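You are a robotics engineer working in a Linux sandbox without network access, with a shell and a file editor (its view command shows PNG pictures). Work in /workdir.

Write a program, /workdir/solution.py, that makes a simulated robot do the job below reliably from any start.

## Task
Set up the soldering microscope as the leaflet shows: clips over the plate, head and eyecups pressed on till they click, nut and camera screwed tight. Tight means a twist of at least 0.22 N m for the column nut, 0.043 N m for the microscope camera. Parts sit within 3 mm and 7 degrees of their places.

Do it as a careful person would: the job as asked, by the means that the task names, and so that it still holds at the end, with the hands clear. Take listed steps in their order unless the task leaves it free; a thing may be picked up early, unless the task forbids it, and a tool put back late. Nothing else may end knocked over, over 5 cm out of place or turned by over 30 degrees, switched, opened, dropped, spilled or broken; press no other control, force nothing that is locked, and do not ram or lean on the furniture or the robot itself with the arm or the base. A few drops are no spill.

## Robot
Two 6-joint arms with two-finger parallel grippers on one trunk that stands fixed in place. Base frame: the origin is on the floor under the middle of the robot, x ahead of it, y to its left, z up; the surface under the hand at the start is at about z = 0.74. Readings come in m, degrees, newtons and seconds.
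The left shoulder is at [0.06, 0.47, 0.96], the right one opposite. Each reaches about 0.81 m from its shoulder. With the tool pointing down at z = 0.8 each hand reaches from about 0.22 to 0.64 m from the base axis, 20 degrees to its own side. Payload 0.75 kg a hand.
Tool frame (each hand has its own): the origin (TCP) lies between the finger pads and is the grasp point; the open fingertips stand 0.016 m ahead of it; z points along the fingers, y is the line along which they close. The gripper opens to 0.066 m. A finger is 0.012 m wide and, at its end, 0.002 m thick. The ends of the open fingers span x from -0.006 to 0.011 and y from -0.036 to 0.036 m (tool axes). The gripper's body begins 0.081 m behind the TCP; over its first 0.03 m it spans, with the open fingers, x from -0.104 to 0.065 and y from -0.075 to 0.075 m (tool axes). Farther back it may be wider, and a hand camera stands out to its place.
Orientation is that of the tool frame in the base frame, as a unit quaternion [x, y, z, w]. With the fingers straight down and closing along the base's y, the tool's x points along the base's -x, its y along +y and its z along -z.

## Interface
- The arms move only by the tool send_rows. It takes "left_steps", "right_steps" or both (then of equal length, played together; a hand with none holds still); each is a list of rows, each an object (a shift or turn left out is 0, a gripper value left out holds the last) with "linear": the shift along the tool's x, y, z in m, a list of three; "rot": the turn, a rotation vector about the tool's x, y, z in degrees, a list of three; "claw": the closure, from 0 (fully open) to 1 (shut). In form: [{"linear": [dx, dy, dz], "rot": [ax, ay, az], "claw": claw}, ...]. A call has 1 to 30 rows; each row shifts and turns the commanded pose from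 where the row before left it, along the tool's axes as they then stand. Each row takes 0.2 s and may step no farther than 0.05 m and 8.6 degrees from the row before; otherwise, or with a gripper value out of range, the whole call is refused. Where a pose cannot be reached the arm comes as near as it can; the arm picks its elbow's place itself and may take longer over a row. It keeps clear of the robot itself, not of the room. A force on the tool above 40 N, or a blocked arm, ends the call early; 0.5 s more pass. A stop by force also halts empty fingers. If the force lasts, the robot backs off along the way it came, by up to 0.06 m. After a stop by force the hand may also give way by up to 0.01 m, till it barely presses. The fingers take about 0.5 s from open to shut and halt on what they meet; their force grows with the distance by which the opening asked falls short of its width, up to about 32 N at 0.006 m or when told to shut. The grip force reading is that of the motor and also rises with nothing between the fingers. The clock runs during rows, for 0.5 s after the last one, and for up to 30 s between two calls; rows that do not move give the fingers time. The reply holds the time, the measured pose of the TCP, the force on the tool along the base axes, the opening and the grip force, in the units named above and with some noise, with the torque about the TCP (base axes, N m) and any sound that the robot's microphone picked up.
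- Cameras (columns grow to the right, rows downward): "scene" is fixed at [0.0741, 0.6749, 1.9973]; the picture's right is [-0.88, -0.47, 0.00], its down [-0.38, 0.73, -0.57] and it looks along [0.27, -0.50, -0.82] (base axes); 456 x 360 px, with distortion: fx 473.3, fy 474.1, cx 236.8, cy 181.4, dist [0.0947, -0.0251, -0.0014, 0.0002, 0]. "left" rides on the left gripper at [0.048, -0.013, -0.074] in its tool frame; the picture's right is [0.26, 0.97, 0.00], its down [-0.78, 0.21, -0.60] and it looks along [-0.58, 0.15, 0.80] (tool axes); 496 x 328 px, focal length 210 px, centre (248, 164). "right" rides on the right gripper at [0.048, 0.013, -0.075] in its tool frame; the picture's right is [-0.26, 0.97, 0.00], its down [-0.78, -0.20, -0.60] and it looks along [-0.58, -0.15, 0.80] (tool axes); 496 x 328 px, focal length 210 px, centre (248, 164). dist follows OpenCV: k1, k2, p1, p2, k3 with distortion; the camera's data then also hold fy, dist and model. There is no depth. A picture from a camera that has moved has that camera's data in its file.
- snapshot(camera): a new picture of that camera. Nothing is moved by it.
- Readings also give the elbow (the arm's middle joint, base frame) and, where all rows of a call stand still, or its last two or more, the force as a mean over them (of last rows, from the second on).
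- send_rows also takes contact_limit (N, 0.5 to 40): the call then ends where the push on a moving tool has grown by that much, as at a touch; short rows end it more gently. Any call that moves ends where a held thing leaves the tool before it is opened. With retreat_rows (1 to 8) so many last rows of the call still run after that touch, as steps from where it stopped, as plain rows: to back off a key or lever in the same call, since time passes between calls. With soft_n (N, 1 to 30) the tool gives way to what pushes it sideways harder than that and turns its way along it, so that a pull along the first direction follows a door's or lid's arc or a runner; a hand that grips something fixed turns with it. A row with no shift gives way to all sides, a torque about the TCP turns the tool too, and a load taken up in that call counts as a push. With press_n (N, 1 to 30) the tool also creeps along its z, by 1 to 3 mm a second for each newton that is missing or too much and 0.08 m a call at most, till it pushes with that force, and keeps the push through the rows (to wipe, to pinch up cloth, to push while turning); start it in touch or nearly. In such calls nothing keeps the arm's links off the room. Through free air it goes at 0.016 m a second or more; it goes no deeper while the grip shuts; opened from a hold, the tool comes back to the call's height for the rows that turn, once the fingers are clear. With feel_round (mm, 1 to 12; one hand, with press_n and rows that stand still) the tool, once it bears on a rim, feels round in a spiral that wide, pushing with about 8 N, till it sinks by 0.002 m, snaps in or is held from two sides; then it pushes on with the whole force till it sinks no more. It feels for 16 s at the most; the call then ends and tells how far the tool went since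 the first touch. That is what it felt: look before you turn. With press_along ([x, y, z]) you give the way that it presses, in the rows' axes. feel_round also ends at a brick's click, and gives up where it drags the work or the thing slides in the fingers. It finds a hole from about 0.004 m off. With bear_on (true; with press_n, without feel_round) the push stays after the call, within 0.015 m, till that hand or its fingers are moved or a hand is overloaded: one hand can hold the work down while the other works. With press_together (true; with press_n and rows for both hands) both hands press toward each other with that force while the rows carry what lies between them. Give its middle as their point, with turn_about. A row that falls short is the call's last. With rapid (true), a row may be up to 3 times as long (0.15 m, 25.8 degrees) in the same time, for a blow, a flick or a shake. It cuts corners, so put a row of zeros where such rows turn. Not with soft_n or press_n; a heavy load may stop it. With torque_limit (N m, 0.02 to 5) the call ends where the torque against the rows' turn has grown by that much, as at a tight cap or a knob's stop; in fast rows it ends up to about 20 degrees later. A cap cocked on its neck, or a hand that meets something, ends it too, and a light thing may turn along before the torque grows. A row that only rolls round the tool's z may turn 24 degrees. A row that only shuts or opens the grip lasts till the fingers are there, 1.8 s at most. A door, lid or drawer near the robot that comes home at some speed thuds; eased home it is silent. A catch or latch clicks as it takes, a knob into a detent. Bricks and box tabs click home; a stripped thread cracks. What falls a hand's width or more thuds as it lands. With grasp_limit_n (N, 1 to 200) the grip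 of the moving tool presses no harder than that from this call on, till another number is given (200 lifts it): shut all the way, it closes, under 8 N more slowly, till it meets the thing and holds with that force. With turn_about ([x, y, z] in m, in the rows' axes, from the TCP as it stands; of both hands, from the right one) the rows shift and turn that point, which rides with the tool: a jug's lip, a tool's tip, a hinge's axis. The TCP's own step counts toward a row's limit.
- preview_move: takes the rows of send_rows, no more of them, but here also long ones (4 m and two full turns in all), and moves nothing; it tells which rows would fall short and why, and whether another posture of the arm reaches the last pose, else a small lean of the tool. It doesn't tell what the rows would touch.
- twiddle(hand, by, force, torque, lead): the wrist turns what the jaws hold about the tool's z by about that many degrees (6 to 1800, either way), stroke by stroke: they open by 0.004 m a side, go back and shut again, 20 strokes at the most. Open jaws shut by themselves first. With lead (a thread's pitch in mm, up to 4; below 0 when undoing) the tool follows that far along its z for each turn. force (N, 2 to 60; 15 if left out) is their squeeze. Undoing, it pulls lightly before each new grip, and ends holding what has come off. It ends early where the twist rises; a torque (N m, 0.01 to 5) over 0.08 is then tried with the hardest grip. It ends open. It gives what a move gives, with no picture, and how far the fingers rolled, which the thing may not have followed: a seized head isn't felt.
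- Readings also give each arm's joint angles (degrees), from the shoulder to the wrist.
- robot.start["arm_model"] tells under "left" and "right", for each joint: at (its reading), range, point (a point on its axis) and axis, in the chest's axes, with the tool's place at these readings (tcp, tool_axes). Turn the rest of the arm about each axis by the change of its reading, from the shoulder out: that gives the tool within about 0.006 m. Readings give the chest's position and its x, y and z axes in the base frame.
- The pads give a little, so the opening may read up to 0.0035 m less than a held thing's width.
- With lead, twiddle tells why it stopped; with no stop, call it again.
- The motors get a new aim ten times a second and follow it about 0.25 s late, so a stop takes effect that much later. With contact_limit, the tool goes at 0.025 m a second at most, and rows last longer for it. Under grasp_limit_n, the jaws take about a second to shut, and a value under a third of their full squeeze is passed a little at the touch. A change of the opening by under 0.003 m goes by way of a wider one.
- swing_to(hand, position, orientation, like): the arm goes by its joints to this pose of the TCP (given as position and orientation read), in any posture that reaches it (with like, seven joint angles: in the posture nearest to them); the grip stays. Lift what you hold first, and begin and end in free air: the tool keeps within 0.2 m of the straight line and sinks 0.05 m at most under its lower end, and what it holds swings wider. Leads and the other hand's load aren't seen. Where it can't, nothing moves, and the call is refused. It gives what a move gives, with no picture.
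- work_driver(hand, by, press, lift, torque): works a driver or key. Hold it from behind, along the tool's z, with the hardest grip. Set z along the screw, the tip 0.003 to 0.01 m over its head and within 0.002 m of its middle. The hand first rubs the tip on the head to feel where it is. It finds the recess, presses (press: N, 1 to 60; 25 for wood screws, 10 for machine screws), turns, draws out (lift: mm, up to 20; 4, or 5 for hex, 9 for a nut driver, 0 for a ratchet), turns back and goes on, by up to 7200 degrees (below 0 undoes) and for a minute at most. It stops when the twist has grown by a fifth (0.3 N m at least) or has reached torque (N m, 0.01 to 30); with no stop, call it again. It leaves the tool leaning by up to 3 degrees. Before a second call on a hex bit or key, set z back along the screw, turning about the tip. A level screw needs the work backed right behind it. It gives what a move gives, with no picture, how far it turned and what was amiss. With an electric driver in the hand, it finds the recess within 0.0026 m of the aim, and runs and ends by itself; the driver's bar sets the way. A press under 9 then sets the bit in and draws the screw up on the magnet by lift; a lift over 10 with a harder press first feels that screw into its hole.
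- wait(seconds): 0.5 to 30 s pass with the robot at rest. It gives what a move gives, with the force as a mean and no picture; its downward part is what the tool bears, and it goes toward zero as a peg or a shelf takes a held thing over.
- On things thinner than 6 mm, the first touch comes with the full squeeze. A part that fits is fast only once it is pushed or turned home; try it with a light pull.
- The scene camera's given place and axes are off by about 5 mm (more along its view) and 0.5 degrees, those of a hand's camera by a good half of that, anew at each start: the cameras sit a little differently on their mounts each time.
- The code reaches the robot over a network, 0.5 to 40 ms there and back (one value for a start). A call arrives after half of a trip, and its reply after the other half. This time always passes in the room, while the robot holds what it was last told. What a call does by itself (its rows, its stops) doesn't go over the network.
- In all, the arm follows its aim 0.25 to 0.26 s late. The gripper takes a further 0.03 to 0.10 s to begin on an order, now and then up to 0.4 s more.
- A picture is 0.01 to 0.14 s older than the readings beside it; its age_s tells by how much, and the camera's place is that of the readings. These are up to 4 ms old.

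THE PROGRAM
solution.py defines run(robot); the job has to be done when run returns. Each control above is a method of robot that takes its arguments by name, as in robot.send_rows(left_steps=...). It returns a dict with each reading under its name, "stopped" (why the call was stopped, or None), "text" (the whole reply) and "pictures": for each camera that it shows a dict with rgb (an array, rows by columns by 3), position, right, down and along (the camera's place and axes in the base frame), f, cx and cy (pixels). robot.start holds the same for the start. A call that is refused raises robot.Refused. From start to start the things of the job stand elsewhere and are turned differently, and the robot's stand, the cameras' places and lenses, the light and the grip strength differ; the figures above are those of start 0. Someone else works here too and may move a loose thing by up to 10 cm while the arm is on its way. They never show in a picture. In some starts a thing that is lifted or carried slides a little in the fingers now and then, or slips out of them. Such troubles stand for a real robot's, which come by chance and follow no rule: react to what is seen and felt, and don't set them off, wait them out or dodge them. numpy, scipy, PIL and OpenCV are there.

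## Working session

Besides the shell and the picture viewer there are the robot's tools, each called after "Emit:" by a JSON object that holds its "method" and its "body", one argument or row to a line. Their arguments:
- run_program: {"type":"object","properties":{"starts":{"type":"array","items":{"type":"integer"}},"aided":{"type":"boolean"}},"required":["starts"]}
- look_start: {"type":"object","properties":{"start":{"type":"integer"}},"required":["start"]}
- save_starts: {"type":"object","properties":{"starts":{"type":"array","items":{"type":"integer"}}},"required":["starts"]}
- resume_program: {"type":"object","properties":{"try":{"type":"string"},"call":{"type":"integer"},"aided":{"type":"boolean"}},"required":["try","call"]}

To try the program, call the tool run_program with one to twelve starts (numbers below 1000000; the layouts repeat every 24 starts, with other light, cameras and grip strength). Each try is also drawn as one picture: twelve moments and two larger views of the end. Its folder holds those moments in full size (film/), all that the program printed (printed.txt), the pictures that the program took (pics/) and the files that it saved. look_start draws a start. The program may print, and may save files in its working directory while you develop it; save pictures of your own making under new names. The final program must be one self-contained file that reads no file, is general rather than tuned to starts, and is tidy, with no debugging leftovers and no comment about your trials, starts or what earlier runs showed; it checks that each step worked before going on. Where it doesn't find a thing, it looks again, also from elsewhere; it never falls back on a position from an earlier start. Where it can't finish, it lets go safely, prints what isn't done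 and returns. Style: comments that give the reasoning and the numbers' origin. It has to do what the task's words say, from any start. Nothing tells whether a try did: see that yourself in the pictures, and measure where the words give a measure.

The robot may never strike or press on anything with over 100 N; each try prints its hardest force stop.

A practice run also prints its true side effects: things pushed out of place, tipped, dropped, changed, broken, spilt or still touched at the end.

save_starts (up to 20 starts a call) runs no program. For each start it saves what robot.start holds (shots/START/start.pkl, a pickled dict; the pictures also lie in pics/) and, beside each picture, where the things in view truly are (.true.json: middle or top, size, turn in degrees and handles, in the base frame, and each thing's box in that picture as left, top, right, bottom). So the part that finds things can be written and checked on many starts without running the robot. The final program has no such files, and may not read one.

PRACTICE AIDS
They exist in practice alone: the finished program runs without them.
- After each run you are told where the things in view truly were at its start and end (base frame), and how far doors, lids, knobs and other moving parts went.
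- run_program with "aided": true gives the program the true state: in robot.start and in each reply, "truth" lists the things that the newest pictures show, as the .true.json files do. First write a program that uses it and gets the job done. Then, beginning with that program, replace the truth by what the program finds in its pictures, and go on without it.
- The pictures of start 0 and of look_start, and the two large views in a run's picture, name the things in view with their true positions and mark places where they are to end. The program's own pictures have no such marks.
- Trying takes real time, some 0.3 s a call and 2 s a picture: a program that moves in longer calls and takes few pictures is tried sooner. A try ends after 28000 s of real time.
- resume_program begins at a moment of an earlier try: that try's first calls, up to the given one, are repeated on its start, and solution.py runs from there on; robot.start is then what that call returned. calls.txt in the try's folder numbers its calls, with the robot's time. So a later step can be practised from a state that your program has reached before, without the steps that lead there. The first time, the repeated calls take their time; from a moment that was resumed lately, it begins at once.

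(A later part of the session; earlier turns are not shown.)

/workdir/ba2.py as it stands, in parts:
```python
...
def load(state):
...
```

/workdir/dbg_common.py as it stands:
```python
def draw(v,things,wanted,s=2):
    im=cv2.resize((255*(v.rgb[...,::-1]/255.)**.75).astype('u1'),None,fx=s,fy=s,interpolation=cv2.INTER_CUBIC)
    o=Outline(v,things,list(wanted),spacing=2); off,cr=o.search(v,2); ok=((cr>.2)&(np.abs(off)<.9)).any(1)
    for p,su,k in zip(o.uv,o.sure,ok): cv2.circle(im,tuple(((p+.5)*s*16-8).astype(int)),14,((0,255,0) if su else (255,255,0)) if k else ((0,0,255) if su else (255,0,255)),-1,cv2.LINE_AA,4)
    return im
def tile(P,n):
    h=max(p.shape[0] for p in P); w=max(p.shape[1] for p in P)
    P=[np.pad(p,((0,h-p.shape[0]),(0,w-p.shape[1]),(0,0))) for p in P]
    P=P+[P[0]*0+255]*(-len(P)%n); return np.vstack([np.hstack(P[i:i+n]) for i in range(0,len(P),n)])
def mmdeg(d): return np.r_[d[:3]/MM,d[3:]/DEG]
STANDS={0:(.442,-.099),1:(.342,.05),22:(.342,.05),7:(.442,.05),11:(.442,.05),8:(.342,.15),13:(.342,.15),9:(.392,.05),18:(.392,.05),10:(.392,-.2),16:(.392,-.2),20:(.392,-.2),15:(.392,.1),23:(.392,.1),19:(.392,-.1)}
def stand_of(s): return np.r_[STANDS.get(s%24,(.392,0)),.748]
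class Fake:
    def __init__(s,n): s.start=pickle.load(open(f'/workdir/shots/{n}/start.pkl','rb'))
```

```bash
cd /workdir; cat src/g_arm.py src/k_skills.py
```

```text
# ---------------------------------------------------------------- knowing where a hand truly is

class Calibration:
    """What lies between the motors' readings and the true poses of tool and camera: the place of
    the arm's foot, an offset in each joint and the camera's seat on the gripper."""

    def __init__(self, chain, mount):
        self.chain, self.given = chain, mount
        self.samples = []
        # The stated errors of joints (some degrees) and mount (some mm); the foot's allowance
        # also takes up the scene camera's error in placing the board.
        self.prior = np.zeros((18, 18))
        self.prior[:6, :6] = information(np.eye(4), 12, 0.8)
        self.prior[6:12, 6:12] = np.eye(6) / (2 * DEG) ** 2
        self.prior[12:, 12:] = information(mount, (3, 3, 6), 0.3)
        self.spread = np.linalg.inv(self.prior)
        self.set(np.zeros(18))

    def set(self, values):
        foot = pose(None, self.chain.shoulder)
        self.values, self.offsets = values, values[6:12]
        self.base, self.mount = twist(foot, values[:6]) @ inv(foot), twist(self.given, values[12:])

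    def tool(self, q):
        return self.base @ self.chain.forward(q + self.offsets)

    def slopes(self, q):
        """How the camera's pose changes with each of the 18 values."""
        T = self.tool(q)
        eye, J = (T @ self.mount)[:3, 3], np.zeros((6, 18))
        J[:, :6] = np.eye(6)
        J[:3, 3:6] = np.cross(eye - self.chain.shoulder, np.eye(3))
        J[:, 6:12] = np.kron(np.eye(2), self.base[:3, :3]) @ self.chain.jacobian(q + self.offsets, apply(inv(self.base), eye))
        J[:, 12:] = np.kron(np.eye(2), T[:3, :3])
        return J

    def doubt(self, q):
        """Covariance of the camera's pose as the readings give it."""
        J = self.slopes(q)
        return J @ self.spread @ J.T + UNMODELLED

    def learn(self, views):
        """Takes in views whose cameras were fitted to the scene. Those that disagree with the rest count little."""
        self.samples = [v for v in self.samples if v not in views] + list(views)
        for _ in range(4):
            held, pull = self.prior.copy(), -self.prior @ self.values
            for view in self.samples:
                J, miss = self.slopes(view.q), difference(view.T, self.tool(view.q) @ self.mount)
                weight = np.linalg.inv(view.covariance + UNMODELLED)
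                if len(self.samples) > 3:
                    weight /= 1 + miss @ weight @ miss / 20
                held, pull = held + J.T @ weight @ J, pull + J.T @ weight @ miss
            self.spread = np.linalg.inv(held)
            self.set(self.values + self.spread @ pull)


UNMODELLED = np.diag([0.4 * MM] * 3 + [0.1 * DEG] * 3) ** 2      # the scatter that the 18 values leave


# ---------------------------------------------------------------- moving a soft arm

STIFFNESS = np.array([43, 265, 227, 10, 37, 10.0])      # N m per radian of each joint's servo


class Slack:
    """A joint comes to rest short of its command: by its sag under the arm's weight and a load, and by friction
    against the way it last went. A Kalman filter for each joint follows sag, friction and a rest,
    beginning with the values that slow sweeps of the joints give."""

    SCATTER = np.array([0.1, 0.13, 0.18, 0.14, 0.19, 0.18]) * DEG       # what no model foretells of one move

    def __init__(self):
        self.state = np.array([[0, 0.157, 0.157, 0, 0, 0], [0.17, 0.78, 0.3, 0.2, 0.2, 0.18], [0] * 6]).T * DEG
        self.spread = np.array([np.diag([0.01, 0.04 + 0.1 * half / DEG, 0.05]) ** 2 * DEG ** 2 for half in self.state[:, 1]])

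    def terms(self, weight, load, way):
        loaded = np.where(np.arange(6) == 1, 0.55 + 0.07 * np.abs(weight + load), 1)       # the shoulder rubs more under load
        return np.stack([weight, -way * loaded, np.ones_like(way)], -1)

    def lag(self, weight, load, way):
        return (self.terms(weight, load, way) * self.state).sum(-1) + load / STIFFNESS

    def forget(self, amount):
        """In another posture, or with another load, the rest is another."""
        self.spread += np.diag([0, 0.015, 0.06]) ** 2 * DEG ** 2 * amount

    def reset(self):
        self.state[:, 2] = self.spread[:, 2] = self.spread[:, :, 2] = 0
        self.spread[:, 2, 2] = (0.06 * DEG) ** 2

    def learn(self, weight, load, way, lag):
        h = self.terms(weight, load, way)
        surprise = np.clip(lag - self.lag(weight, load, way), -0.7 * DEG, 0.7 * DEG) * np.abs(way)
        # A surprise far beyond the scatter means that the command has shifted, as it may with a fixed thing in the fingers.
        self.spread[:, 2, 2] += np.maximum(surprise ** 2 - (2 * self.SCATTER) ** 2, 0) / 2
        pull = np.einsum("jab,jb->ja", self.spread, h)
        gain = pull / ((pull * h).sum(1) + self.SCATTER ** 2)[:, None] * np.abs(way)[:, None]
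        self.state += gain * surprise[:, None]
        self.spread -= gain[:, :, None] * pull[:, None, :]


class Arm:
    WIDEST = 66 * MM

    def __init__(self, robot, side, scene):
        self.robot, self.side, self.scene = robot, side, scene
        self.chain = Chain(robot.start["arm_model"][side], scene.trunk.T[:3, 3])
        self.held = self.hold = self.pinch = None       # a part, its pose in the tool's axes and its point between the pads
        self.clicks = 0
        self.strength = 9.2                     # N m that the shoulder lifts surely; friction stalls it from 9.5 on
        self.read(robot.start)
        self.cal = Calibration(self.chain, inv(self.chain.forward(self.q)) @ View(robot.start["pictures"][side]).T)
        self.slack = Slack()
        self.command = self.resting()           # the joint angles last asked for
        self.local = np.eye(4)                  # what the latest picture adds to the calibration
        outward = np.sign(self.chain.shoulder[1])
        self.parking = np.array([25 * outward, -25, 100, 0, 90, 0]) * DEG

    # -------- readings

    def read(self, reply):
        self.reply = reply
        self.clicks += "click" in reply.get("text", "")
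        T = pose(Rotation.from_quat(reply[self.side + "_orientation"]).as_matrix(), reply[self.side + "_position"])
        coarse = np.array(reply[self.side + "_joint angles"])[Chain.MOVING] * DEG * self.chain.signs
        # The pose is read more finely than the joints, and agrees with them except near a singular posture.
        fine = self.chain.solve(T, coarse)
        self.q = fine if fine is not None and np.abs(fine - coarse).max() < 1.5 * DEG else coarse
        self.opening = reply[self.side + "_gripper_width"]
        if self.held is not None:
            self.held.T = self.tool() @ self.hold

    def tool(self, q=None):
        return self.local @ self.cal.tool(self.q if q is None else q)

    def angles(self, T):
        """Joint readings at which the tool is truly at these poses, the wrist bent the usual way."""
        return self.chain.solve_all(inv(self.local @ self.cal.base) @ T)[..., 0, :] - self.cal.offsets

    def room(self, q):
        """Degrees left to a joint's stop or to a straight wrist, at which its rolls would race."""
        return np.minimum(self.chain.room(q), np.nan_to_num(np.degrees(q[..., 4]) - 8, nan=-99))

    def look(self):
        view = View(self.robot.snapshot(camera=self.side)["pictures"][self.side])
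        view.arm, view.q = self, self.q.copy()
        view.near = [Thing(finger_shape(self.opening), inv(self.cal.mount), "fingers")]
        self.expect(view)
        return view

    def expect(self, view):
        """Puts a view's camera where the readings have it."""
        view.T = self.cal.tool(view.q) @ self.cal.mount
        view.prior, view.info = view.T.copy(), np.linalg.inv(self.cal.doubt(view.q))

    # -------- commands

    def call(self, method, **arguments):
        reply = method(**arguments)
        self.read(reply)
        if reply["stopped"]:
            self.command = self.q               # a stop sets the command to the measured pose
            self.slack.reset()
            raise Trouble(f"the {self.side} arm was stopped: {reply['stopped']}")

    def torque(self, q, force, point):
        """What a force at a point of the held part puts on each joint."""
        point = (self.chain.forward(q) @ self.hold @ np.r_[point, 1])[..., :3]
        return force @ self.chain.jacobian(q, point)[..., :3, :]

    def weights(self, q):
        """The joints' torques from the arm's own weight and from that of the held part."""
        load = 0 * q if self.held is None else self.torque(q, -9.81 * self.held.mass * EZ, self.held.shape.middle)
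        return self.chain.weight(q), load

    def spare(self, q, part):
        """N m that the shoulder has left for rising with a part in the hand. Its sag shows the arm to weigh 0.73 of the typical."""
        reach = np.linalg.norm((self.chain.forward(q)[..., :3, 3] - self.chain.shoulder)[..., :2], axis=-1)
        return self.strength - 0.73 * self.chain.weight(q)[..., 1] - (0 if part is None else 9.81 * part.mass * reach)

    def resting(self):
        """The command under which the arm stays as it is and presses on nothing."""
        return self.q - self.slack.lag(*self.weights(self.q), np.zeros(6))

    def anchor(self):
        """Rows are steps from the last command; this makes that command known. For free air only."""
        self.slack.reset()
        command = self.resting()
        T = self.chain.forward(command)
        self.call(self.robot.swing_to, hand=self.side, position=T[:3, 3].tolist(),
                  orientation=Rotation.from_matrix(T[:3, :3]).as_quat().tolist())
        self.command = command

    def rows_to(self, commands):
        """The rows that take the command through these joint angles."""
        last, rows = self.command, []
        for command in commands:
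            whole = difference(self.chain.forward(command), self.chain.forward(last))
            pieces = int(max(np.linalg.norm(whole[:3]) / 0.046, np.linalg.norm(whole[3:]) / (8.2 * DEG))) + 1
            along = self.chain.forward(np.linspace(last, command, pieces + 1))
            steps = [inv(a) @ b for a, b in zip(along, along[1:])]
            rows += [{"linear": D[:3, 3].tolist(), "rot": (rotvec(D[:3, :3]) / DEG).tolist()} for D in steps]
            last = command
        self.command = last
        return rows

    def send(self, rows, **limits):
        for first in range(0, len(rows), 30):
            self.call(self.robot.send_rows, **{self.side + "_steps": rows[first:first + 30]}, **limits)

    def play(self, path, push=None, free=True, **limits):
        """Leads the joints along a path of readings, one a row. `push` is a torque (N m, per row and
        joint) that they are to exert on top. A joint with less far to go than its scatter is left in
        the middle of its friction, where it stays put."""
        path = np.atleast_2d(path)
        ways, way, reached = [], np.zeros(6) if push is None else np.clip(push[-1] / 0.2, -1, 1), self.q
        for q in path:
            going = np.abs(q - reached) > 0.6 * Slack.SCATTER
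            way, reached = np.where(going, np.sign(q - reached), way), np.where(going, q, reached)
            ways.append(way)
        commands = path - self.slack.lag(*self.weights(path), np.array(ways))
        if push is not None:
            commands = commands + push / STIFFNESS
        self.send(self.rows_to(commands), **limits)
        if free:
            self.slack.learn(*self.weights(self.q), way, self.q - self.command)

    def straight(self, T, step):
        """The joints' path for a straight move of the tool, `step` m a row."""
        here = self.tool()
        whole = difference(T, here)
        count = int(max(np.linalg.norm(whole[:3]), 0.2 * np.linalg.norm(whole[3:])) / step) + 1
        path = self.angles(np.array([twist(here, whole * k / count) for k in range(1, count + 1)]))
        if np.isnan(path).any() or np.abs(np.diff(np.vstack([self.q, path]), axis=0)).max() > 40 * DEG:
            raise NoWay(f"the {self.side} arm does not reach that far")
        return path

    def line(self, T, step=15 * MM, free=True):
        self.play(self.straight(T, step), free=free)

    def hoist(self, rise):
        """Lifts the held part straight up. Where that is too much for the shoulder, elbow and wrist do it, tilting the part a little."""
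        if self.spare(self.q, self.held) > 0:
            return self.line(moved(self.tool(), rise * EZ), 8 * MM)
        path = [self.q]
        while len(path) <= 6 and self.room(path[-1]) > 2:
            J = self.chain.jacobian(path[-1]) * np.outer([1, 1, 1, 0.04, 0.04, 0.04], np.arange(6) != 1)
            path.append(path[-1] + np.linalg.lstsq(J, np.r_[rise / 6 * EZ, 0, 0, 0], rcond=1e-6)[0])
        self.play(path)

    def reach(self, T, step):
        """A straight move that is corrected once if need be. Returns the distance that is left."""
        for _ in range(2):
            self.line(T, step)
            miss = np.linalg.norm(self.tool()[:3, 3] - T[:3, 3])
            if miss < 1.6 * MM:
                break
        return miss

    def grip(self, opening, newtons=200):
        """Sets the fingers; the joints are eased first, or the jolt would set them sliding."""
        claw = float(np.clip(1 - opening / self.WIDEST, 0, 1))
        self.send(self.rows_to([self.resting()]) + [{"claw": claw}], grasp_limit_n=newtons)

    # -------- keeping clear

    def gaps(self, q, opening, cargo=None, skip=(), tips=0.0):
        """For postures (n, 6): how near the hand, the forearm and points that ride with the tool come to anything.
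        The fingertips, whose place is known best, may be granted more, most of all at the ground, which they may touch."""
        T, joints, _ = self.chain.frames(q + self.cal.offsets)
        balls = hand_balls(round(opening, 3))
        if cargo is not None:
            balls = np.vstack([balls, np.c_[cargo, np.zeros(len(cargo))]])
        links = np.concatenate([np.linspace(joints[:, 2], joints[:, 4], 8, axis=1),
                                np.linspace(joints[:, 1], joints[:, 2], 6, axis=1)[:, 3:5]], 1)
        points = np.concatenate([carry(T, balls[:, :3]), links], 1)
        granted = np.r_[tips * (balls[:, 2] > 0), np.zeros(links.shape[1])]
        radii = np.r_[balls[:, 3], [32 * MM] * links.shape[1]] - granted
        return self.scene.clearance(apply(self.local @ self.cal.base, points), radii, skip, 2 * granted)

    def route(self, goal):
        """A path of readings to the goal: the shortest way over raised postures that keeps clear."""
        cargo = None if self.held is None else apply(self.hold, self.held.skin)

        def gaps(q):
            return self.gaps(q, self.opening, cargo, [self.held])

        def extent(a, b):
            return np.abs(b - a) @ [0.5, 0.45, 0.35, 0.12, 0.2, 0.08]       # how far the hand's parts go, at most

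        nodes = [self.q, goal]
        for q in (self.q, goal):
            T = self.tool(q)
            inward = unit((self.chain.shoulder - T[:3, 3]) * [1, 1, 0])
            nodes += [self.angles(moved(T, up * EZ + back * inward))
                      for up, back in ((.04, 0), (.1, 0), (.2, 0), (.05, .05), (.12, .1), (.25, .15))]
            nodes += [np.r_[q[0], self.parking[1:3], q[3:]], np.r_[q[0], self.parking[1:]]]
        if self.spare(self.q, self.held) < 0.2:             # folding the hand inward relieves the shoulder
            waist, shoulder, elbow, roll, pitch, spin = self.q
            for raised, folded in grid([6, 14, 30], [25, 50, 75, 100]) * DEG:
                wrist = [roll * 0.5 ** (folded / (25 * DEG)), min(pitch + folded, 120 * DEG), spin]
                nodes += [np.r_[waist, shoulder - back, max(elbow - raised, 23 * DEG) + back, wrist] for back in (0, 25 * DEG)]
        nodes = np.array(nodes[:2] + [q for q in nodes[2:] if self.room(q) > 3])
        own = gaps(nodes)
        length = np.array([[extent(a, b) + 0.03 for b in nodes] for a in nodes])
        legs = {}
        while True:
            total, before = dijkstra(length, indices=0, return_predecessors=True)
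            if not np.isfinite(total[1]):
                raise NoWay(f"the {self.side} arm finds no free way")
            stops = [1]
            while stops[0] != 0:
                stops.insert(0, before[stops[0]])
            for a, b in zip(stops, stops[1:]):
                if (a, b) not in legs:
                    u = np.linspace(0, 1, int(length[a, b] / 0.015) + 2)
                    q = nodes[a] + u[:, None] * (nodes[b] - nodes[a])
                    # 16 mm cover the lag in motion; next to a tight start or goal less has to do.
                    need = np.full(len(u), 16 * MM)
                    for end, far in ((a, u), (b, 1 - u)):
                        if end < 2:
                            need = np.minimum(need, own[end] - 2 * MM + 0.1 * far * length[a, b])
                    legs[a, b] = q, gaps(q)
                    stalls = q[-1, 1] < q[0, 1] and self.spare(q, self.held).min() < 0
                    if stalls or (legs[a, b][1] < need).any():
                        length[a, b] = np.inf
                        break
            else:
                return np.vstack([self.paced(*legs[leg]) for leg in zip(stops, stops[1:])])

    def paced(self, q, gaps):
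        """Rows along a leg: full speed in the open, slower near things, at both ends and for a laden shoulder that rises."""
        T = self.chain.forward(q)
        steps = np.array([difference(b, a) for a, b in zip(T, T[1:])])
        cost = np.maximum(np.linalg.norm(steps[:, :3], axis=1) / 0.04, np.linalg.norm(steps[:, 3:], axis=1) / (7.5 * DEG))
        cost = np.maximum(cost, np.abs(np.diff(q, axis=0)).max(1) / (12 * DEG))
        cost = np.maximum(cost, -np.diff(q[:, 1]) / DEG / (1 + 2.2 * np.maximum(self.spare(q[1:], self.held), 0)))
        cost = np.r_[0, np.cumsum(cost * np.clip(28 * MM / np.maximum(gaps[1:], MM), 1, 2.5) + 1e-9)]
        count = int(cost[-1]) + 2
        sizes = np.minimum(1, 0.5 + np.minimum(np.arange(count), np.arange(count)[::-1]))
        marks = np.cumsum(sizes) / sizes.sum() * cost[-1]
        return np.stack([np.interp(marks, cost, column) for column in q.T], 1)

    def travel(self, goal, anchored=True):
        """Goes through free air to a posture, or to the posture for a pose."""
        self.local = np.eye(4)
        goal = self.angles(goal) if goal.ndim == 2 else goal
        if self.room(goal) < 0:
            raise NoWay(f"the {self.side} arm does not reach that far")
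        path = self.route(goal)
        if anchored:
            self.anchor()
        self.slack.forget(1)
        self.play(path, free=False)
        if np.abs(self.q - goal).max() > 4 * DEG:
            raise Trouble(f"the {self.side} arm fell short")

    @property
    def parked(self):
        return np.abs(self.q - self.parking).max() < 4 * DEG

    def park(self):
        if not self.parked:
            self.travel(self.parking)


# ---------------------------------------------------------------- taking a part up

class Lost(Trouble):
    """A part is not where it was believed to be."""


def observe(arm, loose, earlier=(), slid=1.0, reaches=(5, 3, 2)):
    """Takes a picture and fits the camera, the loose things and the held part to it; `slid` scales how far
    that part may have moved in the fingers. Returns the view and the share of edges found of each thing."""
    scene, view, part = arm.scene, arm.look(), arm.held
    # The stand is not fixed to the board; work on it shifts it a little, and all that it bears with it.
    view.info, loose = view.info / 2, {scene.stand: information(scene.stand.T, (0.3, 0.3, 0.01), (0.01, 0.01, 0.15)), **loose}
    if part is not None:
        in_hand = Thing(part.shape, inv(arm.cal.mount) @ arm.hold)
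        view.near.append(in_hand)
        # The pads fix it across them, and it turns most easily about the line between them.
        loose[in_hand] = information(inv(arm.cal.mount), (slid, 0.4, slid), (0.5 + 0.7 * slid, 2.5 * slid, 0.5 + 0.7 * slid),
                                     in_hand.T[:3, :3] @ arm.pinch)
    marks = scene.marks + [thing for thing in scene.parts if thing.mounted]
    found = fit([*earlier, view], [thing for thing in scene.things if thing is not part], loose, marks, reaches)
    arm.local = view.T @ inv(arm.cal.tool(view.q) @ arm.cal.mount)
    if part is not None:
        arm.hold, found[part] = arm.cal.mount @ in_hand.T, found[in_hand]
        part.T = arm.tool() @ arm.hold
    return view, found


def locate(arm, part, earlier=()):
    """Refines a part's pose from near by, or finds that it has gone."""
    before = part.T.copy()
    for shift_mm, turn_deg, reaches in ((2, 5, (7, 4, 2, 2)), (6, 12, (16, 10, 5, 3, 2))):
        part.T = before.copy()
        view, found = observe(arm, {part: information(before, shift_mm, turn_deg, before[:3, :3] @ part.shape.middle)},
                              earlier, reaches=reaches)
        if found[part][0] > 0.5:
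            return view
    part.T = before
    raise Lost(f"the {part.name} is not where it was")


def widest_opening(arm, part, tools):
    """How far the fingers can be open at these poses without coming much nearer to the part's neighbours."""
    q, openings = arm.angles(np.array(tools)), np.minimum(part.width + np.array([60, 24, 16, 12, 9]) * MM, arm.WIDEST)
    if np.isnan(q).any():
        raise NoWay(f"the {arm.side} arm does not reach the {part.name}")
    gaps = np.array([arm.gaps(q, opening, skip=[part], tips=2 * MM).min() for opening in openings])
    return openings[np.argmax(gaps >= min(gaps.max() - 0.5 * MM, 8 * MM))]


def take(arm, part, grasp):
    """Grasps a part and lifts it clear."""
    def tool(back):
        T = part.T @ grasp.T
        tips = apply(T, hand_balls(part.width)[:, :3])
        low = (tips[:, 2] - arm.scene.ground(tips)).min()
        return moved(T, max(1 * MM - low, 0) * EZ) @ at(z=-back)

    opening = widest_opening(arm, part, [tool(45), tool(20)])
    if opening < arm.opening - 3 * MM:
        arm.grip(opening)
    arm.travel(tool(45))
    if opening > arm.opening + 3 * MM:
        arm.grip(opening)
    planned = part.T.copy()
    first = locate(arm, part)
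    if np.linalg.norm(apply(part.T, part.skin) - apply(planned, part.skin), axis=1).max() > 9 * MM:
        raise Trouble(f"the {part.name} lies otherwise than it seemed to")
    arm.line(tool(20), 8 * MM)
    locate(arm, part, [first])
    narrower = min(widest_opening(arm, part, [tool(10), tool(0)]), part.width + 24 * MM)
    if narrower < arm.opening - 3 * MM:
        arm.grip(narrower)
    arm.reach(tool(8), 5 * MM)
    if arm.reach(tool(0), 3 * MM) > 3.5 * MM:
        arm.line(tool(45), free=False)
        raise Trouble(f"the fingers do not get round the {part.name}")
    # Closing centres the part between the pads and squares it to them; along them it stays as it was.
    seen = difference(inv(arm.tool()) @ part.T @ pose(None, grasp.pinch), inv(grasp.T) @ pose(None, grasp.pinch))
    hold = twist(inv(grasp.T) @ pose(None, grasp.pinch), seen * [1, 0, 1, 0, 1, 0]) @ pose(None, -grasp.pinch)
    arm.grip(0)
    if not -5 * MM < arm.opening - part.width < 2.5 * MM:
        arm.grip(narrower)
        arm.line(tool(45))
        raise Lost(f"the fingers missed the {part.name}")
    arm.held, arm.hold, arm.pinch = part, hold, grasp.pinch
    part.fasten(None)
    arm.slack.forget(1)
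    arm.hoist(30 * MM)
    check_hold(arm, {}, 1.5)


def check_hold(arm, loose, slid):
    """Makes sure that the part is still in the fingers, and measures how."""
    part, hold = arm.held, arm.hold
    poses_before = {thing: thing.T for thing in loose}
    if arm.opening > part.width - 7 * MM:
        for scale, reaches in ((slid, (6, 3, 2)), (5, (20, 12, 6, 3, 2))):
            arm.hold = hold
            for thing, T in poses_before.items():
                thing.T = T
            if observe(arm, loose, slid=scale, reaches=reaches)[1][part][0] > 0.45:
                return
        arm.hold = hold
        return
    arm.held = None
    raise Lost(f"the {part.name} slipped out of the fingers")


# ---------------------------------------------------------------- putting it in its place

class Placing:
    """A held part on its way into a seat or onto a rest. Heights are measured from there along the way in."""

    def __init__(self, arm, site, final):
        self.arm, self.part, self.site, self.final = arm, arm.held, site, final
        self.parent = self.part.parent if final else arm.scene.stand
        self.entry, self.short = site.run - 22 * MM, self.part.short * final
        costs = site.rate(arm, site.T @ site.variants @ inv(arm.hold), margin=0)
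        if costs.min() == np.inf:
            raise NoWay(f"as it is held, the {self.part.name} cannot be put there")
        self.on_parent = inv(self.parent.T) @ site.T @ site.variants[costs.argmin()]
        self.way_on_parent = self.parent.T[:3, :3].T @ site.way

    @property
    def goal(self):
        return self.parent.T @ self.on_parent

    @property
    def way(self):
        return self.parent.T[:3, :3] @ self.way_on_parent

    @property
    def height(self):
        return (self.part.T[:3, 3] - self.goal[:3, 3]) @ self.way

    def tool(self, height, aside=(0, 0), spin=0):
        return moved(self.goal @ shift(*aside) @ turn(EZ, spin), height * self.way) @ inv(self.arm.hold)

    def look(self, slid):
        # Each seat has half a millimetre of play, which lets the focus arm swing on its column.
        loose = {} if self.parent is self.arm.scene.stand else {self.parent: information(self.parent.T, (0.7, 0.7, 0.3), (0.4, 0.4, 1))}
        check_hold(self.arm, loose, slid)

    def approach(self):
        self.arm.travel(self.tool(self.entry + 22 * MM))
        self.look(1.5)
        self.arm.line(self.tool(self.entry + 9 * MM), 5 * MM)
        self.look(0.5)

    def enter(self):
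        """Lowers the part past the seat's mouth. On the rim it is stirred; if that fails, it is lifted and aimed anew."""
        arm, inside = self.arm, max(self.entry - 2.8 * MM, self.short + 1.0 * MM)
        for attempt in range(5):
            arm.line(self.tool(self.entry + 3.5 * MM), 2.5 * MM)
            arm.line(self.tool(self.entry - 5.5 * MM), 2 * MM, free=False)
            if self.height > inside:
                self.stir(3 + attempt / 2, (2 + attempt / 2) * MM)
            if self.height < inside:
                return
            arm.line(self.tool(self.entry + 9 * MM), 4 * MM, free=False)
            self.look(1)
        raise Trouble(f"the {self.part.name} does not go in")

    def lower(self):
        """Slides the part down until it stops; a key finds its slot by a twist to and fro."""
        arm = self.arm
        if self.height > self.short + 14 * MM:
            arm.line(self.tool(self.short + 9 * MM), 8 * MM, free=False)
        arm.line(self.tool(self.short - 3 * MM), 3 * MM, free=False)
        for attempt in range(4):
            self.look(0.7)
            if self.height < self.short + 2 * MM:
                return
            self.stir(3 + attempt, (1 + attempt) * MM, 0 if self.part.round else 3 + attempt)
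            arm.line(self.tool(max(self.height - 9 * MM, self.short - 3 * MM)), 3 * MM, free=False)
        raise Trouble(f"the {self.part.name} sticks")

    def torque(self, q, newtons):
        """What the joints must exert to press the part along its way in."""
        return self.arm.torque(q, -newtons * self.way, np.zeros(3))

    def push(self, newtons):
        """Presses the part along its way in, from where it is."""
        q = self.arm.q
        self.arm.play([q] * 3, push=np.outer([0.6, 0.9, 1], self.torque(q, newtons)), free=False)

    def stir(self, newtons, radius, spin=0.0, turns=2):
        """Presses while the hand circles about the aim and twists to and fro; the soft arm lets the seat guide the part."""
        u = np.arange(1, 7 * turns + 2) / (7 * turns + 1)
        swell, angle = np.minimum(1, 2.5 * np.sin(np.pi * u)), 2 * np.pi * turns * u
        path = self.arm.angles(np.array([self.tool(self.height, k * radius * np.array([np.cos(a), np.sin(a)]), k * spin * np.sin(1.5 * a))
                                         for k, a in zip(swell, angle)]))
        if np.isnan(path).any():
            raise NoWay(f"the {self.arm.side} arm does not reach that far")
        self.arm.play(path, push=self.torque(path, newtons), free=False)

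    def click(self, before):
        """Presses harder and harder until the catch is heard."""
        for newtons in (5, 8, 11, 14, 18, 22):
            if self.arm.clicks > before:
                return
            self.push(newtons)
        if self.arm.clicks == before:
            raise Trouble(f"the {self.part.name} does not click")

    def let_go(self):
        """Opens and backs away."""
        arm, part = self.arm, self.part
        here = arm.tool()
        opening = min(widest_opening(arm, part, [here, here @ at(z=-15)]), part.width + 16 * MM)
        arm.held = None
        arm.grip(opening)
        arm.slack.forget(1)
        arm.line(here @ at(z=-12), 4 * MM, free=False)
        arm.line(here @ at(z=-40), 12 * MM)
```

```bash
cd /workdir; cat src/l_screw.py src/m_job.py src/j_plan.py src/f_scene.py; cat x3.py dbg.py
```

```text
# ---------------------------------------------------------------- screwing

class Stroke:
    """The longest clockwise sweep that a hand can make about a part's axis. The arms seldom reach the
    top of the microscope with an upright hand, so the hand leans and goes round on a cone."""

    def __init__(self, scene, part):
        self.scene, self.part = scene, part
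        axis = part.seat[:3, 2]
        self.frame = pose(align(part.T[:3, 2], axis) @ part.T[:3, :3], part.T[:3, 3])
        angles, best = np.arange(360, -360, -5), 0
        for arm, grasp in itertools.product(scene.arms, part.grasps):
            if abs(grasp.lean) > 40 or (grasp.pinch != part.grasps[0].pinch).any():
                continue
            tools = self.frame @ turns(EZ, angles[:72]) @ grasp.T
            q = arm.angles(np.array([tools, tools @ at(z=-40), shift(z=-9 * MM) @ tools]))
            good = arm.room(q).min(0) > 7
            good[good] = arm.gaps(q[2, good], part.width + 18 * MM, skip=[part, part.parent]) > 3 * MM
            good, q = np.tile(good, 2), np.tile(q[0], (2, 1))
            first = 0
            for k in range(1, len(angles)):
                if not (good[k - 1] and good[k]) or np.abs(q[k] - q[k - 1]).max() > 20 * DEG:
                    first = k
                length = min(angles[first] - angles[k], 200)
                length = length if part.round or length < 100 else 100 + (length >= 190) * 90
                merit = length / (1 + abs(grasp.lean) / 25)
                if merit > best and length >= (40 if part.round else 100):
                    best, self.arm, self.grasp, self.first, self.last = merit, arm, grasp, angles[k] + length, angles[k]
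        if not best:
            raise NoWay(f"no hand can turn the {part.name}")


# ---------------------------------------------------------------- the job

class Job:
    def __init__(self, robot):
        self.robot, self.rng = robot, np.random.default_rng(0)
        self.scene = scene = Scene(np.round(robot.start["chest position"], 2))
        scene.arms = [Arm(robot, side, scene) for side in ("left", "right")]
        self.kit = kit(scene.stand)

    def survey(self):
        scene = self.scene
        find_board(View(self.robot.start["pictures"]["scene"]), scene)
        scene.use(None)
        find_board(View(self.robot.snapshot(camera="scene")["pictures"]["scene"]), scene)
        find_parts(self.kit, first_survey(scene, self.rng), scene, self.rng, 4)

    def mount(self, part):
        scene, shunned = self.scene, []
        for _ in range(8):
            move = next_move(scene, part, self.rng, shunned)
            arm = scene.use(move.arm)
            part.T = part.T @ move.taken
            take(arm, part, move.grasp)
            placing = Placing(arm, move.target, move.final)
            placing.approach()
            if placing.entry > 3 * MM or move.final:
                placing.enter()
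            clicks = arm.clicks
            placing.lower()
            if move.final and part.short and not part.tight:
                placing.click(clicks)
            placing.let_go()
            locate(arm, part)
            if move.final:
                part.settle(scene.stand, part.short if part.tight else 0)
                return


# ---------------------------------------------------------------- choosing arm and grasp

PLAY = 9 * MM                                   # the least by which the fingers open beyond a part


class Site:
    """A pose at which a part is taken up or put down, and what each grasp costs there.
    The part comes and goes along `way`, over the length `run`."""

    def __init__(self, scene, part, T, way=EZ, run=25 * MM, variants=None):
        self.scene, self.part, self.T, self.way, self.run = scene, part, T, way, run
        self.variants = part.spins if variants is None else variants
        self.known = {}

    def costs(self, arm, wanted):
        """For the wanted grasps (a mask): the least cost of each, and the variant of the pose that has it."""
        grasps = self.part.grasps
        cost, choice = self.known.setdefault(arm, (np.full(len(grasps), np.nan), np.zeros(len(grasps), int)))
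        new = np.flatnonzero(wanted & np.isnan(cost))
        if len(new):
            tools = self.T @ self.variants @ np.array([grasps[k].T for k in new])[:, None]
            table = self.rate(arm, tools.reshape(-1, 4, 4)).reshape(len(new), -1)
            cost[new], choice[new] = table.min(1), table.argmin(1)
        return np.where(wanted, cost, np.inf), choice

    def rate(self, arm, tools, margin=2.5 * MM):
        """Little room in the joints, little clearance, a hand that lies flat and a laden shoulder all cost."""
        along = [pose(None, self.way * self.run * u) @ tools for u in (0.35, 1)]
        q = arm.angles(np.array([tools, tools @ at(z=-20), tools @ at(z=-45), *along]))
        room = arm.room(q).min(0)
        cost, alive = np.full(len(tools), np.inf), np.flatnonzero((room > 3) & (tools[:, 2, 2] < 0.1))
        gap = np.full(len(tools), np.inf)
        for k, allowance in enumerate(np.array([0, 3, 6, 0, 4]) * MM):
            gap[alive] = np.minimum(gap[alive], arm.gaps(q[k, alive], min(self.part.width + PLAY, arm.WIDEST), skip=[self.part],
                                                         tips=2 * MM) - allowance)
            alive = alive[gap[alive] > margin]
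        q = q[0, alive]
        cost[alive] = (np.maximum(22 - room[alive], 0) ** 2 / 60 + np.maximum(9 - gap[alive] / MM, 0) ** 2 / 10
                       + 1.5 * (1 + tools[alive, 2, 2]) + 0.1 * q[:, 3] ** 2 + 0.05 * q[:, 5] ** 2
                       + 2 * np.maximum(0.4 - arm.spare(q, self.part), 0))
        return cost


def lying_at(scene, part):
    """Where a loose part is now, with all the ways in which that pose can be read."""
    variants = part.spins
    if part.round:                              # one of its spins has the fingers close exactly level
        variants = turn(EZ, heading(part.T[2, :2])) @ variants
    if part.flip is not None:
        variants = np.concatenate([variants, variants @ part.flip])
    return Site(scene, part, part.T, variants=variants)


def seat_of(scene, part):
    return Site(scene, part, part.seat, part.seat[:3, 2], part.entry + 22 * MM)


class Move:
    """The cheapest way for one arm to carry a part from one site to another."""

    def __init__(self, source, target, arms, shunned=()):
        self.source, self.target, self.cost = source, target, np.inf
        part = source.part
        own = np.array([grasp.cost for grasp in part.grasps])
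        for arm in arms:
            first, second = (target, source) if target.known and not source.known else (source, target)
            total = own + first.costs(arm, own < np.inf)[0]
            total += second.costs(arm, total < self.cost)[0]
            for other, grasp in shunned:        # what went wrong before is tried again only for want of better
                total += 2.5 * (other is arm) * np.array([np.allclose(g.T, grasp.T, atol=0.1) for g in part.grasps])
            k = total.argmin()
            if total[k] < self.cost:
                self.cost, self.arm, self.grasp = total[k], arm, part.grasps[k]
                self.taken, self.given = (site.variants[site.known[arm][1][k]] for site in (source, target))


def free_spots(scene, part, reach):
    """Flat places on the board and the table with nothing within `reach`."""
    spots = apply(scene.board.T, grid(np.arange(*WORK_X, .012), np.arange(*WORK_Y, .012), [0]))
    rim = turns(EZ, range(0, 360, 45))[:, :3, 0] * (min(reach, 30 * MM) + 4 * MM)
    ground = np.array([scene.ground(spots + offset) for offset in rim])
    spots[:, 2] = ground[0]
    on_bench = apply(inv(scene.board.T), spots)[:, 0] > WORK_X[0] + reach + 15 * MM
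    spots = spots[on_bench & (np.ptp(ground, axis=0) == 0) & (np.abs(apply(inv(scene.board.T), spots)[:, 1]) < 0.5)]
    column = spots[:, None] + np.outer([6, 30, 60], EZ) * MM
    gaps = scene.clearance(column, 0, [scene.table, scene.board, part], horizon=reach + 30 * MM) - reach
    return spots[gaps > 8 * MM], gaps[gaps > 8 * MM]


def rests(scene, part, rng):
    """Places where a part can be set down to be grasped anew, in the ways that it stands or lies still."""
    lies = [] if part.shape is CLIP else [np.eye(4)]
    if abs(part.T[2, 2]) < 0.6:
        lies.append(pose(align(part.T[:3, 2], part.T[:3, 2] * [1, 1, 0]) @ part.T[:3, :3]))
    elif part.T[2, 2] < 0 and part.flip is None:
        lies.append(turn(EY, 90))
    sites = []
    for lie in lies:
        spots, gaps = free_spots(scene, part, np.linalg.norm(apply(lie, part.skin - part.shape.middle)[:, :2], axis=1).max())
        # Where both arms reach, and in each arm's easy reach; roomy places first.
        far = np.array([np.linalg.norm(spots - arm.chain.shoulder, axis=1) for arm in scene.arms])
        merits, chosen = [far.max(0)] * 4 + [np.abs(one - 0.53) + 0.1 * far.max(0) for one in far] * 2, []
        for merit in merits:
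            merit = merit - 3 * gaps + sum(np.linalg.norm(spots - spots[k], axis=1) < 0.05 for k in chosen)
            chosen += [merit.argmin()] if len(spots) else []
        count = 1 if part.round and lie[2, 2] > 0.9 else 2 if len(part.spins) == 4 and lie[2, 2] > 0.9 else 5
        for k in chosen:
            for T in turns(EZ, rng.uniform(0, 360) + np.arange(count) * (45 if count == 2 else 72)) @ lie:
                T[:3, 3] = spots[k] - T[:3, :3] @ part.shape.middle
                T[2, 3] += spots[k, 2] - apply(T, part.shape.vertices)[:, 2].min()
                sites.append(Site(scene, part, T))
    if part.shape is CLIP:                      # it swivels in its hole, so it may go in askew
        for T in part.seat @ turns(EZ, [-90, -60, -30, 30, 60, 90]):
            sites.append(Site(scene, part, T, EZ, part.entry + 22 * MM))
    return sites


def next_move(scene, part, rng, shunned):
    """Straight to the seat if that is easy; else to the rest from which the whole way is cheapest."""
    here, seat = lying_at(scene, part), seat_of(scene, part)
    best = Move(here, seat, scene.arms, shunned)
    least = best.cost
    if least > 9:
        for rest in rests(scene, part, rng):
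            there = Move(here, rest, scene.arms, shunned)
            if there.cost + 4 < least:
                # A rest with no way on still counts if it stands the part up or brings it nearer.
                gain = 5 * (rest.T[2, 2] - part.T[2, 2]) + 10 * np.linalg.norm(part.T[:2, 3] - seat.T[:2, 3]) \
                    - 10 * np.linalg.norm(rest.T[:2, 3] - seat.T[:2, 3])
                total = there.cost + 4 + min(Move(rest, seat, scene.arms).cost, 60 - 5 * gain)
                if total < least:
                    best, least = there, total
    if least == np.inf:
        raise Trouble(f"no hand can take the {part.name} where it lies")
    best.final = best.target is seat
    return best


# ---------------------------------------------------------------- what stands where

TABLE_Z, BOARD_THICKNESS = 0.74, 8 * MM


class Trouble(Exception):
    """A step went wrong; the text says how."""


class NoWay(Trouble):
    """An arm cannot get somewhere; nothing has moved."""


class Scene:
    """Everything known on the table, and how near the arms come to it."""

    def __init__(self, chest):
        self.trunk = Thing(TRUNK, pose(None, chest), "trunk")
        self.table, self.board, self.holders, self.stand = self.fixed = [
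            Thing(shape, np.eye(4), name)
            for shape, name in ((TABLE, "table"), (BOARD, "board"), (HOLDERS, "holders"), (STAND, "stand"))]
        self.marks = self.fixed[1:]
        self.leaflet = None
        self.parts, self.arms = [], []

    def set_board(self, T):
        for thing in self.fixed:
            thing.T = T.copy()

    @property
    def things(self):
        return self.fixed + [self.trunk] + [t for t in [self.leaflet] + self.parts if t is not None]

    def use(self, arm):
        """One arm works at a time; the other waits beyond its reach."""
        for other in self.arms:
            if other is not arm:
                other.park()
        return arm

    def ground(self, points):
        """The height of the table, the board or the stand's foot under each point."""
        x, y, _ = np.abs(apply(inv(self.board.T), points)).T
        return TABLE_Z + np.select([(x < 0.11) & (y < 0.08), (x < 0.145) & (y < 0.38)], [28 * MM, BOARD_THICKNESS], 0)

    def clearance(self, points, radii, skip=(), leeway=0.0, horizon=30 * MM):
        """For sets of balls (sets, balls, 3): each set's least distance from all things but those skipped.
        `leeway` is added to a ball's distance from the table and the board; none counts as more than `horizon`."""
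        flat = points.reshape(-1, 3)
        radii, leeway = (np.broadcast_to(values, points.shape[:2]).ravel() for values in (radii, leeway))
        gap, lowest = np.full(len(flat), horizon), flat[:, 2] - radii - horizon
        if self.table not in skip:              # other furniture adjoins the table at the same height
            gap = np.minimum(gap, flat[:, 2] - radii - TABLE_Z + leeway)
        for thing in self.things[1:]:
            if thing in skip:
                continue
            low, high = thing.bounds()
            near = np.flatnonzero(lowest < high[2])
            reach = radii[near] + horizon
            for axis in (1, 0):
                within = (flat[near, axis] > low[axis] - reach) & (flat[near, axis] < high[axis] + reach)
                near, reach = near[within], reach[within]
            if len(near):
                distance = thing.shape.distance(apply(inv(thing.T), flat[near])) - radii[near]
                gap[near] = np.minimum(gap[near], distance + leeway[near] * (thing is self.board))
        return gap.reshape(points.shape[:2]).min(1, initial=horizon)
def run(robot):
    job=begin(robot,RESUME)
    try:
        if not RESUME:
            job.survey(); say('survey',[round(getattr(p,'score',0),2) for p in job.kit],len(job.scene.parts)); checkpoint(job,'survey')
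        if RESUME and '022_' in RESUME:
            a=job.scene.arms[0]; a.line(a.tool()@at(z=-45)); job.kit[6].settle(job.scene.stand)
        for k in STEPS:
            p=job.kit[k]; job.mount(p); flush_images(); checkpoint(job,p.name)
    except Exception: say(traceback.format_exc()[-330:])
    flush_images(); report(job)

# ================= practice harness =================
import pickle,sys,os,traceback
np.set_printoptions(precision=1,suppress=True,linewidth=200)
class Tap:
    def __init__(s,robot,n=0): s.r=robot; s.n=n; s.start=robot.start; s.Refused=robot.Refused; s.truth={}
    def __getattr__(s,k):
        f=getattr(s.r,k)
        def g(**a):
            s.n+=1; o=f(**a); s.last=o
            if o.get('truth'): s.truth=o['truth']
            extra={k:v for k,v in o.items() if not k.startswith(('left_','right_','chest')) and k not in('t','text','pictures','truth','stopped','taken') and 'allow' not in k}
            if extra or o.get('stopped') or 'click' in o.get('text',''): log('REPLY',k,o.get('stopped'),extra,o.get('text','')[-200:])
            return o
        return g
DBG=dict(t0=time.time(),ims=[],log=None)
def log(*a):
    r=DBG['robot']; print(f'[{r.n}]',*a,file=DBG['log'],flush=True)
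def say(*a):
    log(*a); print(f"[{DBG['robot'].n}]",*a)
def state(job):
    sc=job.scene; K=job.kit
    return dict(n=job.robot.n,start=DBG['start'],board=sc.board.T,stand=sc.stand.T,leaflet=None if sc.leaflet is None else sc.leaflet.T,
      parts=[dict(T=p.T,mounted=p.mounted,inscene=p in sc.parts) for p in K],
      arms=[dict(values=a.cal.values,spread=a.cal.spread,samples=[(v.q,v.T,v.covariance) for v in a.cal.samples],slack=(a.slack.state,a.slack.spread),command=a.command,
        held=None if a.held is None else K.index(a.held),hold=a.hold,pinch=a.pinch,local=a.local) for a in sc.arms])
def checkpoint(job,name):
    pickle.dump(state(job),open(f'ck_{job.robot.n}.pkl','wb')); log('CHECKPOINT',name,f"real {time.time()-DBG['t0']:.0f}s")
def restore(robot,S):
    now=robot.start; robot.start=S['start']; job=Job(robot); sc=job.scene; sc.set_board(S['board']); sc.leaflet=None if S['leaflet'] is None else Thing(LEAFLET,S['leaflet'],'leaflet')
    sc.stand.T=S.get('stand',S['board'])
    for p,e in zip(job.kit,S['parts']):
        p.T=e['T']
        if e['mounted']: p.fasten(sc.stand) if 'stand' in S else p.settle(sc.stand)
        if e['inscene']: sc.parts.append(p)
    class V: pass
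    for a,e in zip(sc.arms,S['arms']):
        a.cal.set(e['values']); a.cal.spread=e['spread']
        for q,T,c in e['samples']: v=V(); v.q,v.T,v.covariance=q,T,c; a.cal.samples.append(v)
        a.slack.state,a.slack.spread=e['slack']; a.command,a.hold,a.pinch,a.local=[e[k] for k in('command','hold','pinch','local')]
        a.held=None if e['held'] is None else job.kit[e['held']]
        if now is not None: a.read(now)
    return job
def start_no(): return int(os.path.basename(os.getcwd()).split('start')[1].split('_')[0])
def vs_truth(p):
    job=DBG['job']; T=[x for x in (job.robot.truth or []) if x['name']==p.name]
    if not T: return ''
    c=apply(inv(job.scene.board.T),p.middle)+stand_of(start_no())+[0,.001,0]; e=min(T,key=lambda x:np.linalg.norm(x['centre']-c))
    return f"truth-me {(e['centre']-c)/MM} tilt {e['tilt']}/{angle_between(p.T[:3,2],EZ):.0f}"
def flush_images():
    if DBG['ims']: cv2.imwrite(f"im_{DBG['robot'].n}.jpg",cv2.resize(tile(DBG['ims'],3),None,fx=.7,fy=.7,interpolation=cv2.INTER_AREA)); DBG['ims']=[]
_observe=observe
def observe(arm,loose,earlier=(),slid=1.0,reaches=(5,3,2)):
    b={t:t.T.copy() for t in loose}; h=None if arm.held is None else arm.hold.copy()
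    v,f=_observe(arm,loose,earlier,slid,reaches); q=arm.cal.tool(arm.q)
    s=f'look local {mmdeg(difference(arm.local@q,q))} stand {mmdeg(difference(arm.scene.stand.T,arm.scene.board.T))[[0,1,5]]} {f[arm.scene.stand][0]:.2f}'
    for t in loose: s+=f' | {t.name} {f[t][0]:.2f}/{f[t][1]} d{mmdeg(difference(t.T,b[t]))} {vs_truth(t)}'
    if h is not None: P=pose(None,arm.pinch); s+=f' | held {f[arm.held][0]:.2f}/{f[arm.held][1]} d{mmdeg(difference(arm.hold@P,h@P))} {vs_truth(arm.held)}'
    log(s); sc=arm.scene; K=DBG['job'].kit
    pickle.dump(dict(n=DBG['robot'].n,rgb=v.rgb,f=v.f,centre=v.centre,T=v.T,info=v.info,prior=v.prior,mount=arm.cal.mount,opening=arm.opening,board=sc.board.T,stand=sc.stand.T,parts=[(p.T,p in sc.parts,p.mounted) for p in K],
        held=None if arm.held is None else K.index(arm.held),hold=arm.hold,loose=[K.index(t) for t in loose if t in K],truth=DBG['robot'].truth),open('obs.pkl','ab'))
    im=draw(v,[t for t in sc.things if t is not arm.held],list(loose)+v.near[1:]+sc.marks,2)[:520,130:860].copy(); cv2.putText(im,str(DBG['robot'].n),(5,25),0,.8,(0,255,255),2); DBG['ims'].append(im)
    if len(DBG['ims'])>=9: flush_images()
    return v,f
_line=Arm.line
def line(self,T,step=15*MM,free=True):
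    a=self.tool(); _line(self,T,step,free); log(f'  line {np.linalg.norm(T[:3,3]-a[:3,3])/MM:.0f} miss',mmdeg(difference(self.tool(),T)),'F',np.array(self.reply[self.side+'_wrist_force']))
Arm.line=line
_learn=Slack.learn
def learn(self,w,load,way,lag):
    arm=[a for a in DBG['job'].scene.arms if a.slack is self][0]
    if arm.held is not None:
        r=(lag-self.lag(w,load,way)+self.state[:,2])*np.abs(way); g=load/arm.held.mass/STIFFNESS*np.abs(way); W=g/self.SCATTER**2
        if W@g>0: log(f'   mass {arm.held.name} {arm.held.mass+W@r/(W@g):.2f} +- {(W@g)**-.5:.2f}')
    _learn(self,w,load,way,lag)
Slack.learn=learn
_grip=Arm.grip
def grip(self,opening,**k):
    a=self.tool(); _grip(self,opening,**k); log(f'  grip {opening/MM:.1f} -> {self.opening/MM:.1f}',self.reply[self.side+'_finger_force'],mmdeg(difference(self.tool(),a)))
Arm.grip=grip
def _wrapP(name):
    f=getattr(Placing,name)
    def g(self,*a,**k):
        h=self.height; r=f(self,*a,**k); log(f' {name}{tuple(round(x,4) for x in a)} h {h/MM:.1f} -> {self.height/MM:.1f}',np.array(self.arm.reply[self.arm.side+'_wrist_force'])); return r
    setattr(Placing,name,g)
for _n in('enter','lower','push','stir','click'): _wrapP(_n)
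_settle=Part.settle
def settle(self,stand,height=0.):
    o=self.offset(); log('settle',self.name,np.array([o[0]/MM,o[1]/MM,o[2],o[3]])); _settle(self,stand,height)
Part.settle=settle
_next=next_move
def next_move(scene,part,rng,shunned):
    t=time.time(); m=_next(scene,part,rng,shunned); say('PLAN',part.name,m.arm.side,f'cost {m.cost:.1f} lean {m.grasp.lean} final {m.final} {time.time()-t:.0f}s'); return m
def begin(robot,resume=None):
    DBG['log']=open('log.txt','w'); S=None if resume is None else pickle.load(open(resume,'rb'))
    DBG['robot']=r=Tap(robot,S['n'] if S else 0); DBG['start']=S['start'] if S else robot.start
    DBG['job']=job=restore(r,S) if S else Job(r); return job
def report(job):
    for p in job.kit:
        if p.mounted: log('  ',p.name,'off seat',mmdeg(difference(p.T,p.seat))[:3],f'tilt {angle_between(p.T[:3,2],p.seat[:3,2]):.1f}')
```

View /workdir/runs/036_start21/im_497.jpg

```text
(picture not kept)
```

```bash
cd /workdir; ls runs/036_start21/film runs/036_start21/pics | tail -40; cat runs/036_start21/printed.txt | tail -30; cat lib.py; python3 - <<'E'
import pickle
f=open('runs/036_start21/obs.pkl','rb')
O=[]
while True:
    try: O.append(pickle.load(f))
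    except EOFError: break
for o in O[-6:]:
    print(o['n'],[(t['name'],t['centre'],t.get('tilt'),t.get('turn'), t.get('size')) for t in o['truth'] if t['name'] in('zoom body','ring light','focus arm')])
print(O[-1]['truth'][0])
E
```

```text
08_858s.png
09_858s.png
10_864s.png
11_864s.png

runs/036_start21/pics:
496_left.json
496_left.png
501_right.json
501_right.png
503_right.json
503_right.png
508_right.json
508_right.png
512_right.json
512_right.png
514_right.json
514_right.png
519_right.json
519_right.png
523_right.json
523_right.png
526_right.json
526_right.png
528_right.json
528_right.png
533_right.json
533_right.png
536_right.json
536_right.png
538_right.json
538_right.png
543_right.json
543_right.png
546_right.json
546_right.png
549_right.json
549_right.png
553_right.json
553_right.png
[440] PLAN zoom body right cost 4.3 lean -40 final False 3s
[466] PLAN zoom body right cost 0.5 lean 10 final True 1s
[497] elf,*a,**k); log(f' {name}{tuple(round(x,4) for x in a)} h {h/MM:.1f} -> {self.height/MM:.1f}',np.array(self.arm.reply[self.arm.side+'_wrist_force'])); return r
                     ~^^^^^^^^^^^^^
  File "solution.py", line 1979, in lower
    raise Trouble(f"the {self.part.name} sticks")
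<run_path>.Trouble: the zoom body sticks

import glob,pickle,sys,json,os
for f in sorted(glob.glob('/workdir/src/*.py')): exec(compile(open(f).read(),f,'exec'))
np.set_printoptions(precision=2,suppress=True,linewidth=200)
exec(open('/workdir/dbg_common.py').read())
479 [('focus arm', [0.4, 0.002, 0.882], 0, None, [0.07, 0.16, 0.05]), ('ring light', [0.353, 0.002, 0.865], 0, None, [0.059, 0.059, 0.029]), ('zoom body', [0.359, -0.001, 0.946], 1, None, [0.056, 0.069, 0.09])]
481 [('focus arm', [0.4, 0.002, 0.882], 0, None, [0.07, 0.16, 0.05]), ('ring light', [0.353, 0.002, 0.865], 0, None, [0.059, 0.059, 0.029]), ('zoom body', [0.36, 0.003, 0.939], 1, None, [0.056, 0.069, 0.09])]
486 [('focus arm', [0.4, 0.002, 0.882], 0, None, [0.07, 0.16, 0.05]), ('ring light', [0.352, 0.001, 0.865], 0, None, [0.059, 0.059, 0.029]), ('zoom body', [0.358, 0.002, 0.891], 0, None, [0.056, 0.069, 0.09])]
489 [('focus arm', [0.4, 0.002, 0.882], 0, None, [0.07, 0.16, 0.05]), ('ring light', [0.352, 0.001, 0.865], 0, None, [0.059, 0.059, 0.029]), ('zoom body', [0.358, 0.001, 0.891], 0, None, [0.056, 0.069, 0.09])]
492 [('focus arm', [0.4, 0.002, 0.882], 0, None, [0.07, 0.16, 0.05]), ('ring light', [0.352, 0.001, 0.865], 0, None, [0.059, 0.059, 0.029]), ('zoom body', [0.358, 0.001, 0.891], 0, None, [0.056, 0.069, 0.09])]
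495 [('focus arm', [0.4, 0.002, 0.882], 0, None, [0.07, 0.16, 0.05]), ('ring light', [0.352, 0.001, 0.865], 0, None, [0.059, 0.059, 0.029]), ('zoom body', [0.357, 0.001, 0.891], 1, None, [0.056, 0.069, 0.09])]
{'name': 'stage plate', 'centre': [0.352, 0.002, 0.773], 'size': [0.06, 0.06, 0.01], 'yaw': -148.0, 'tilt': 0, 'foot_top_z': [0.768, 0.778]}
```

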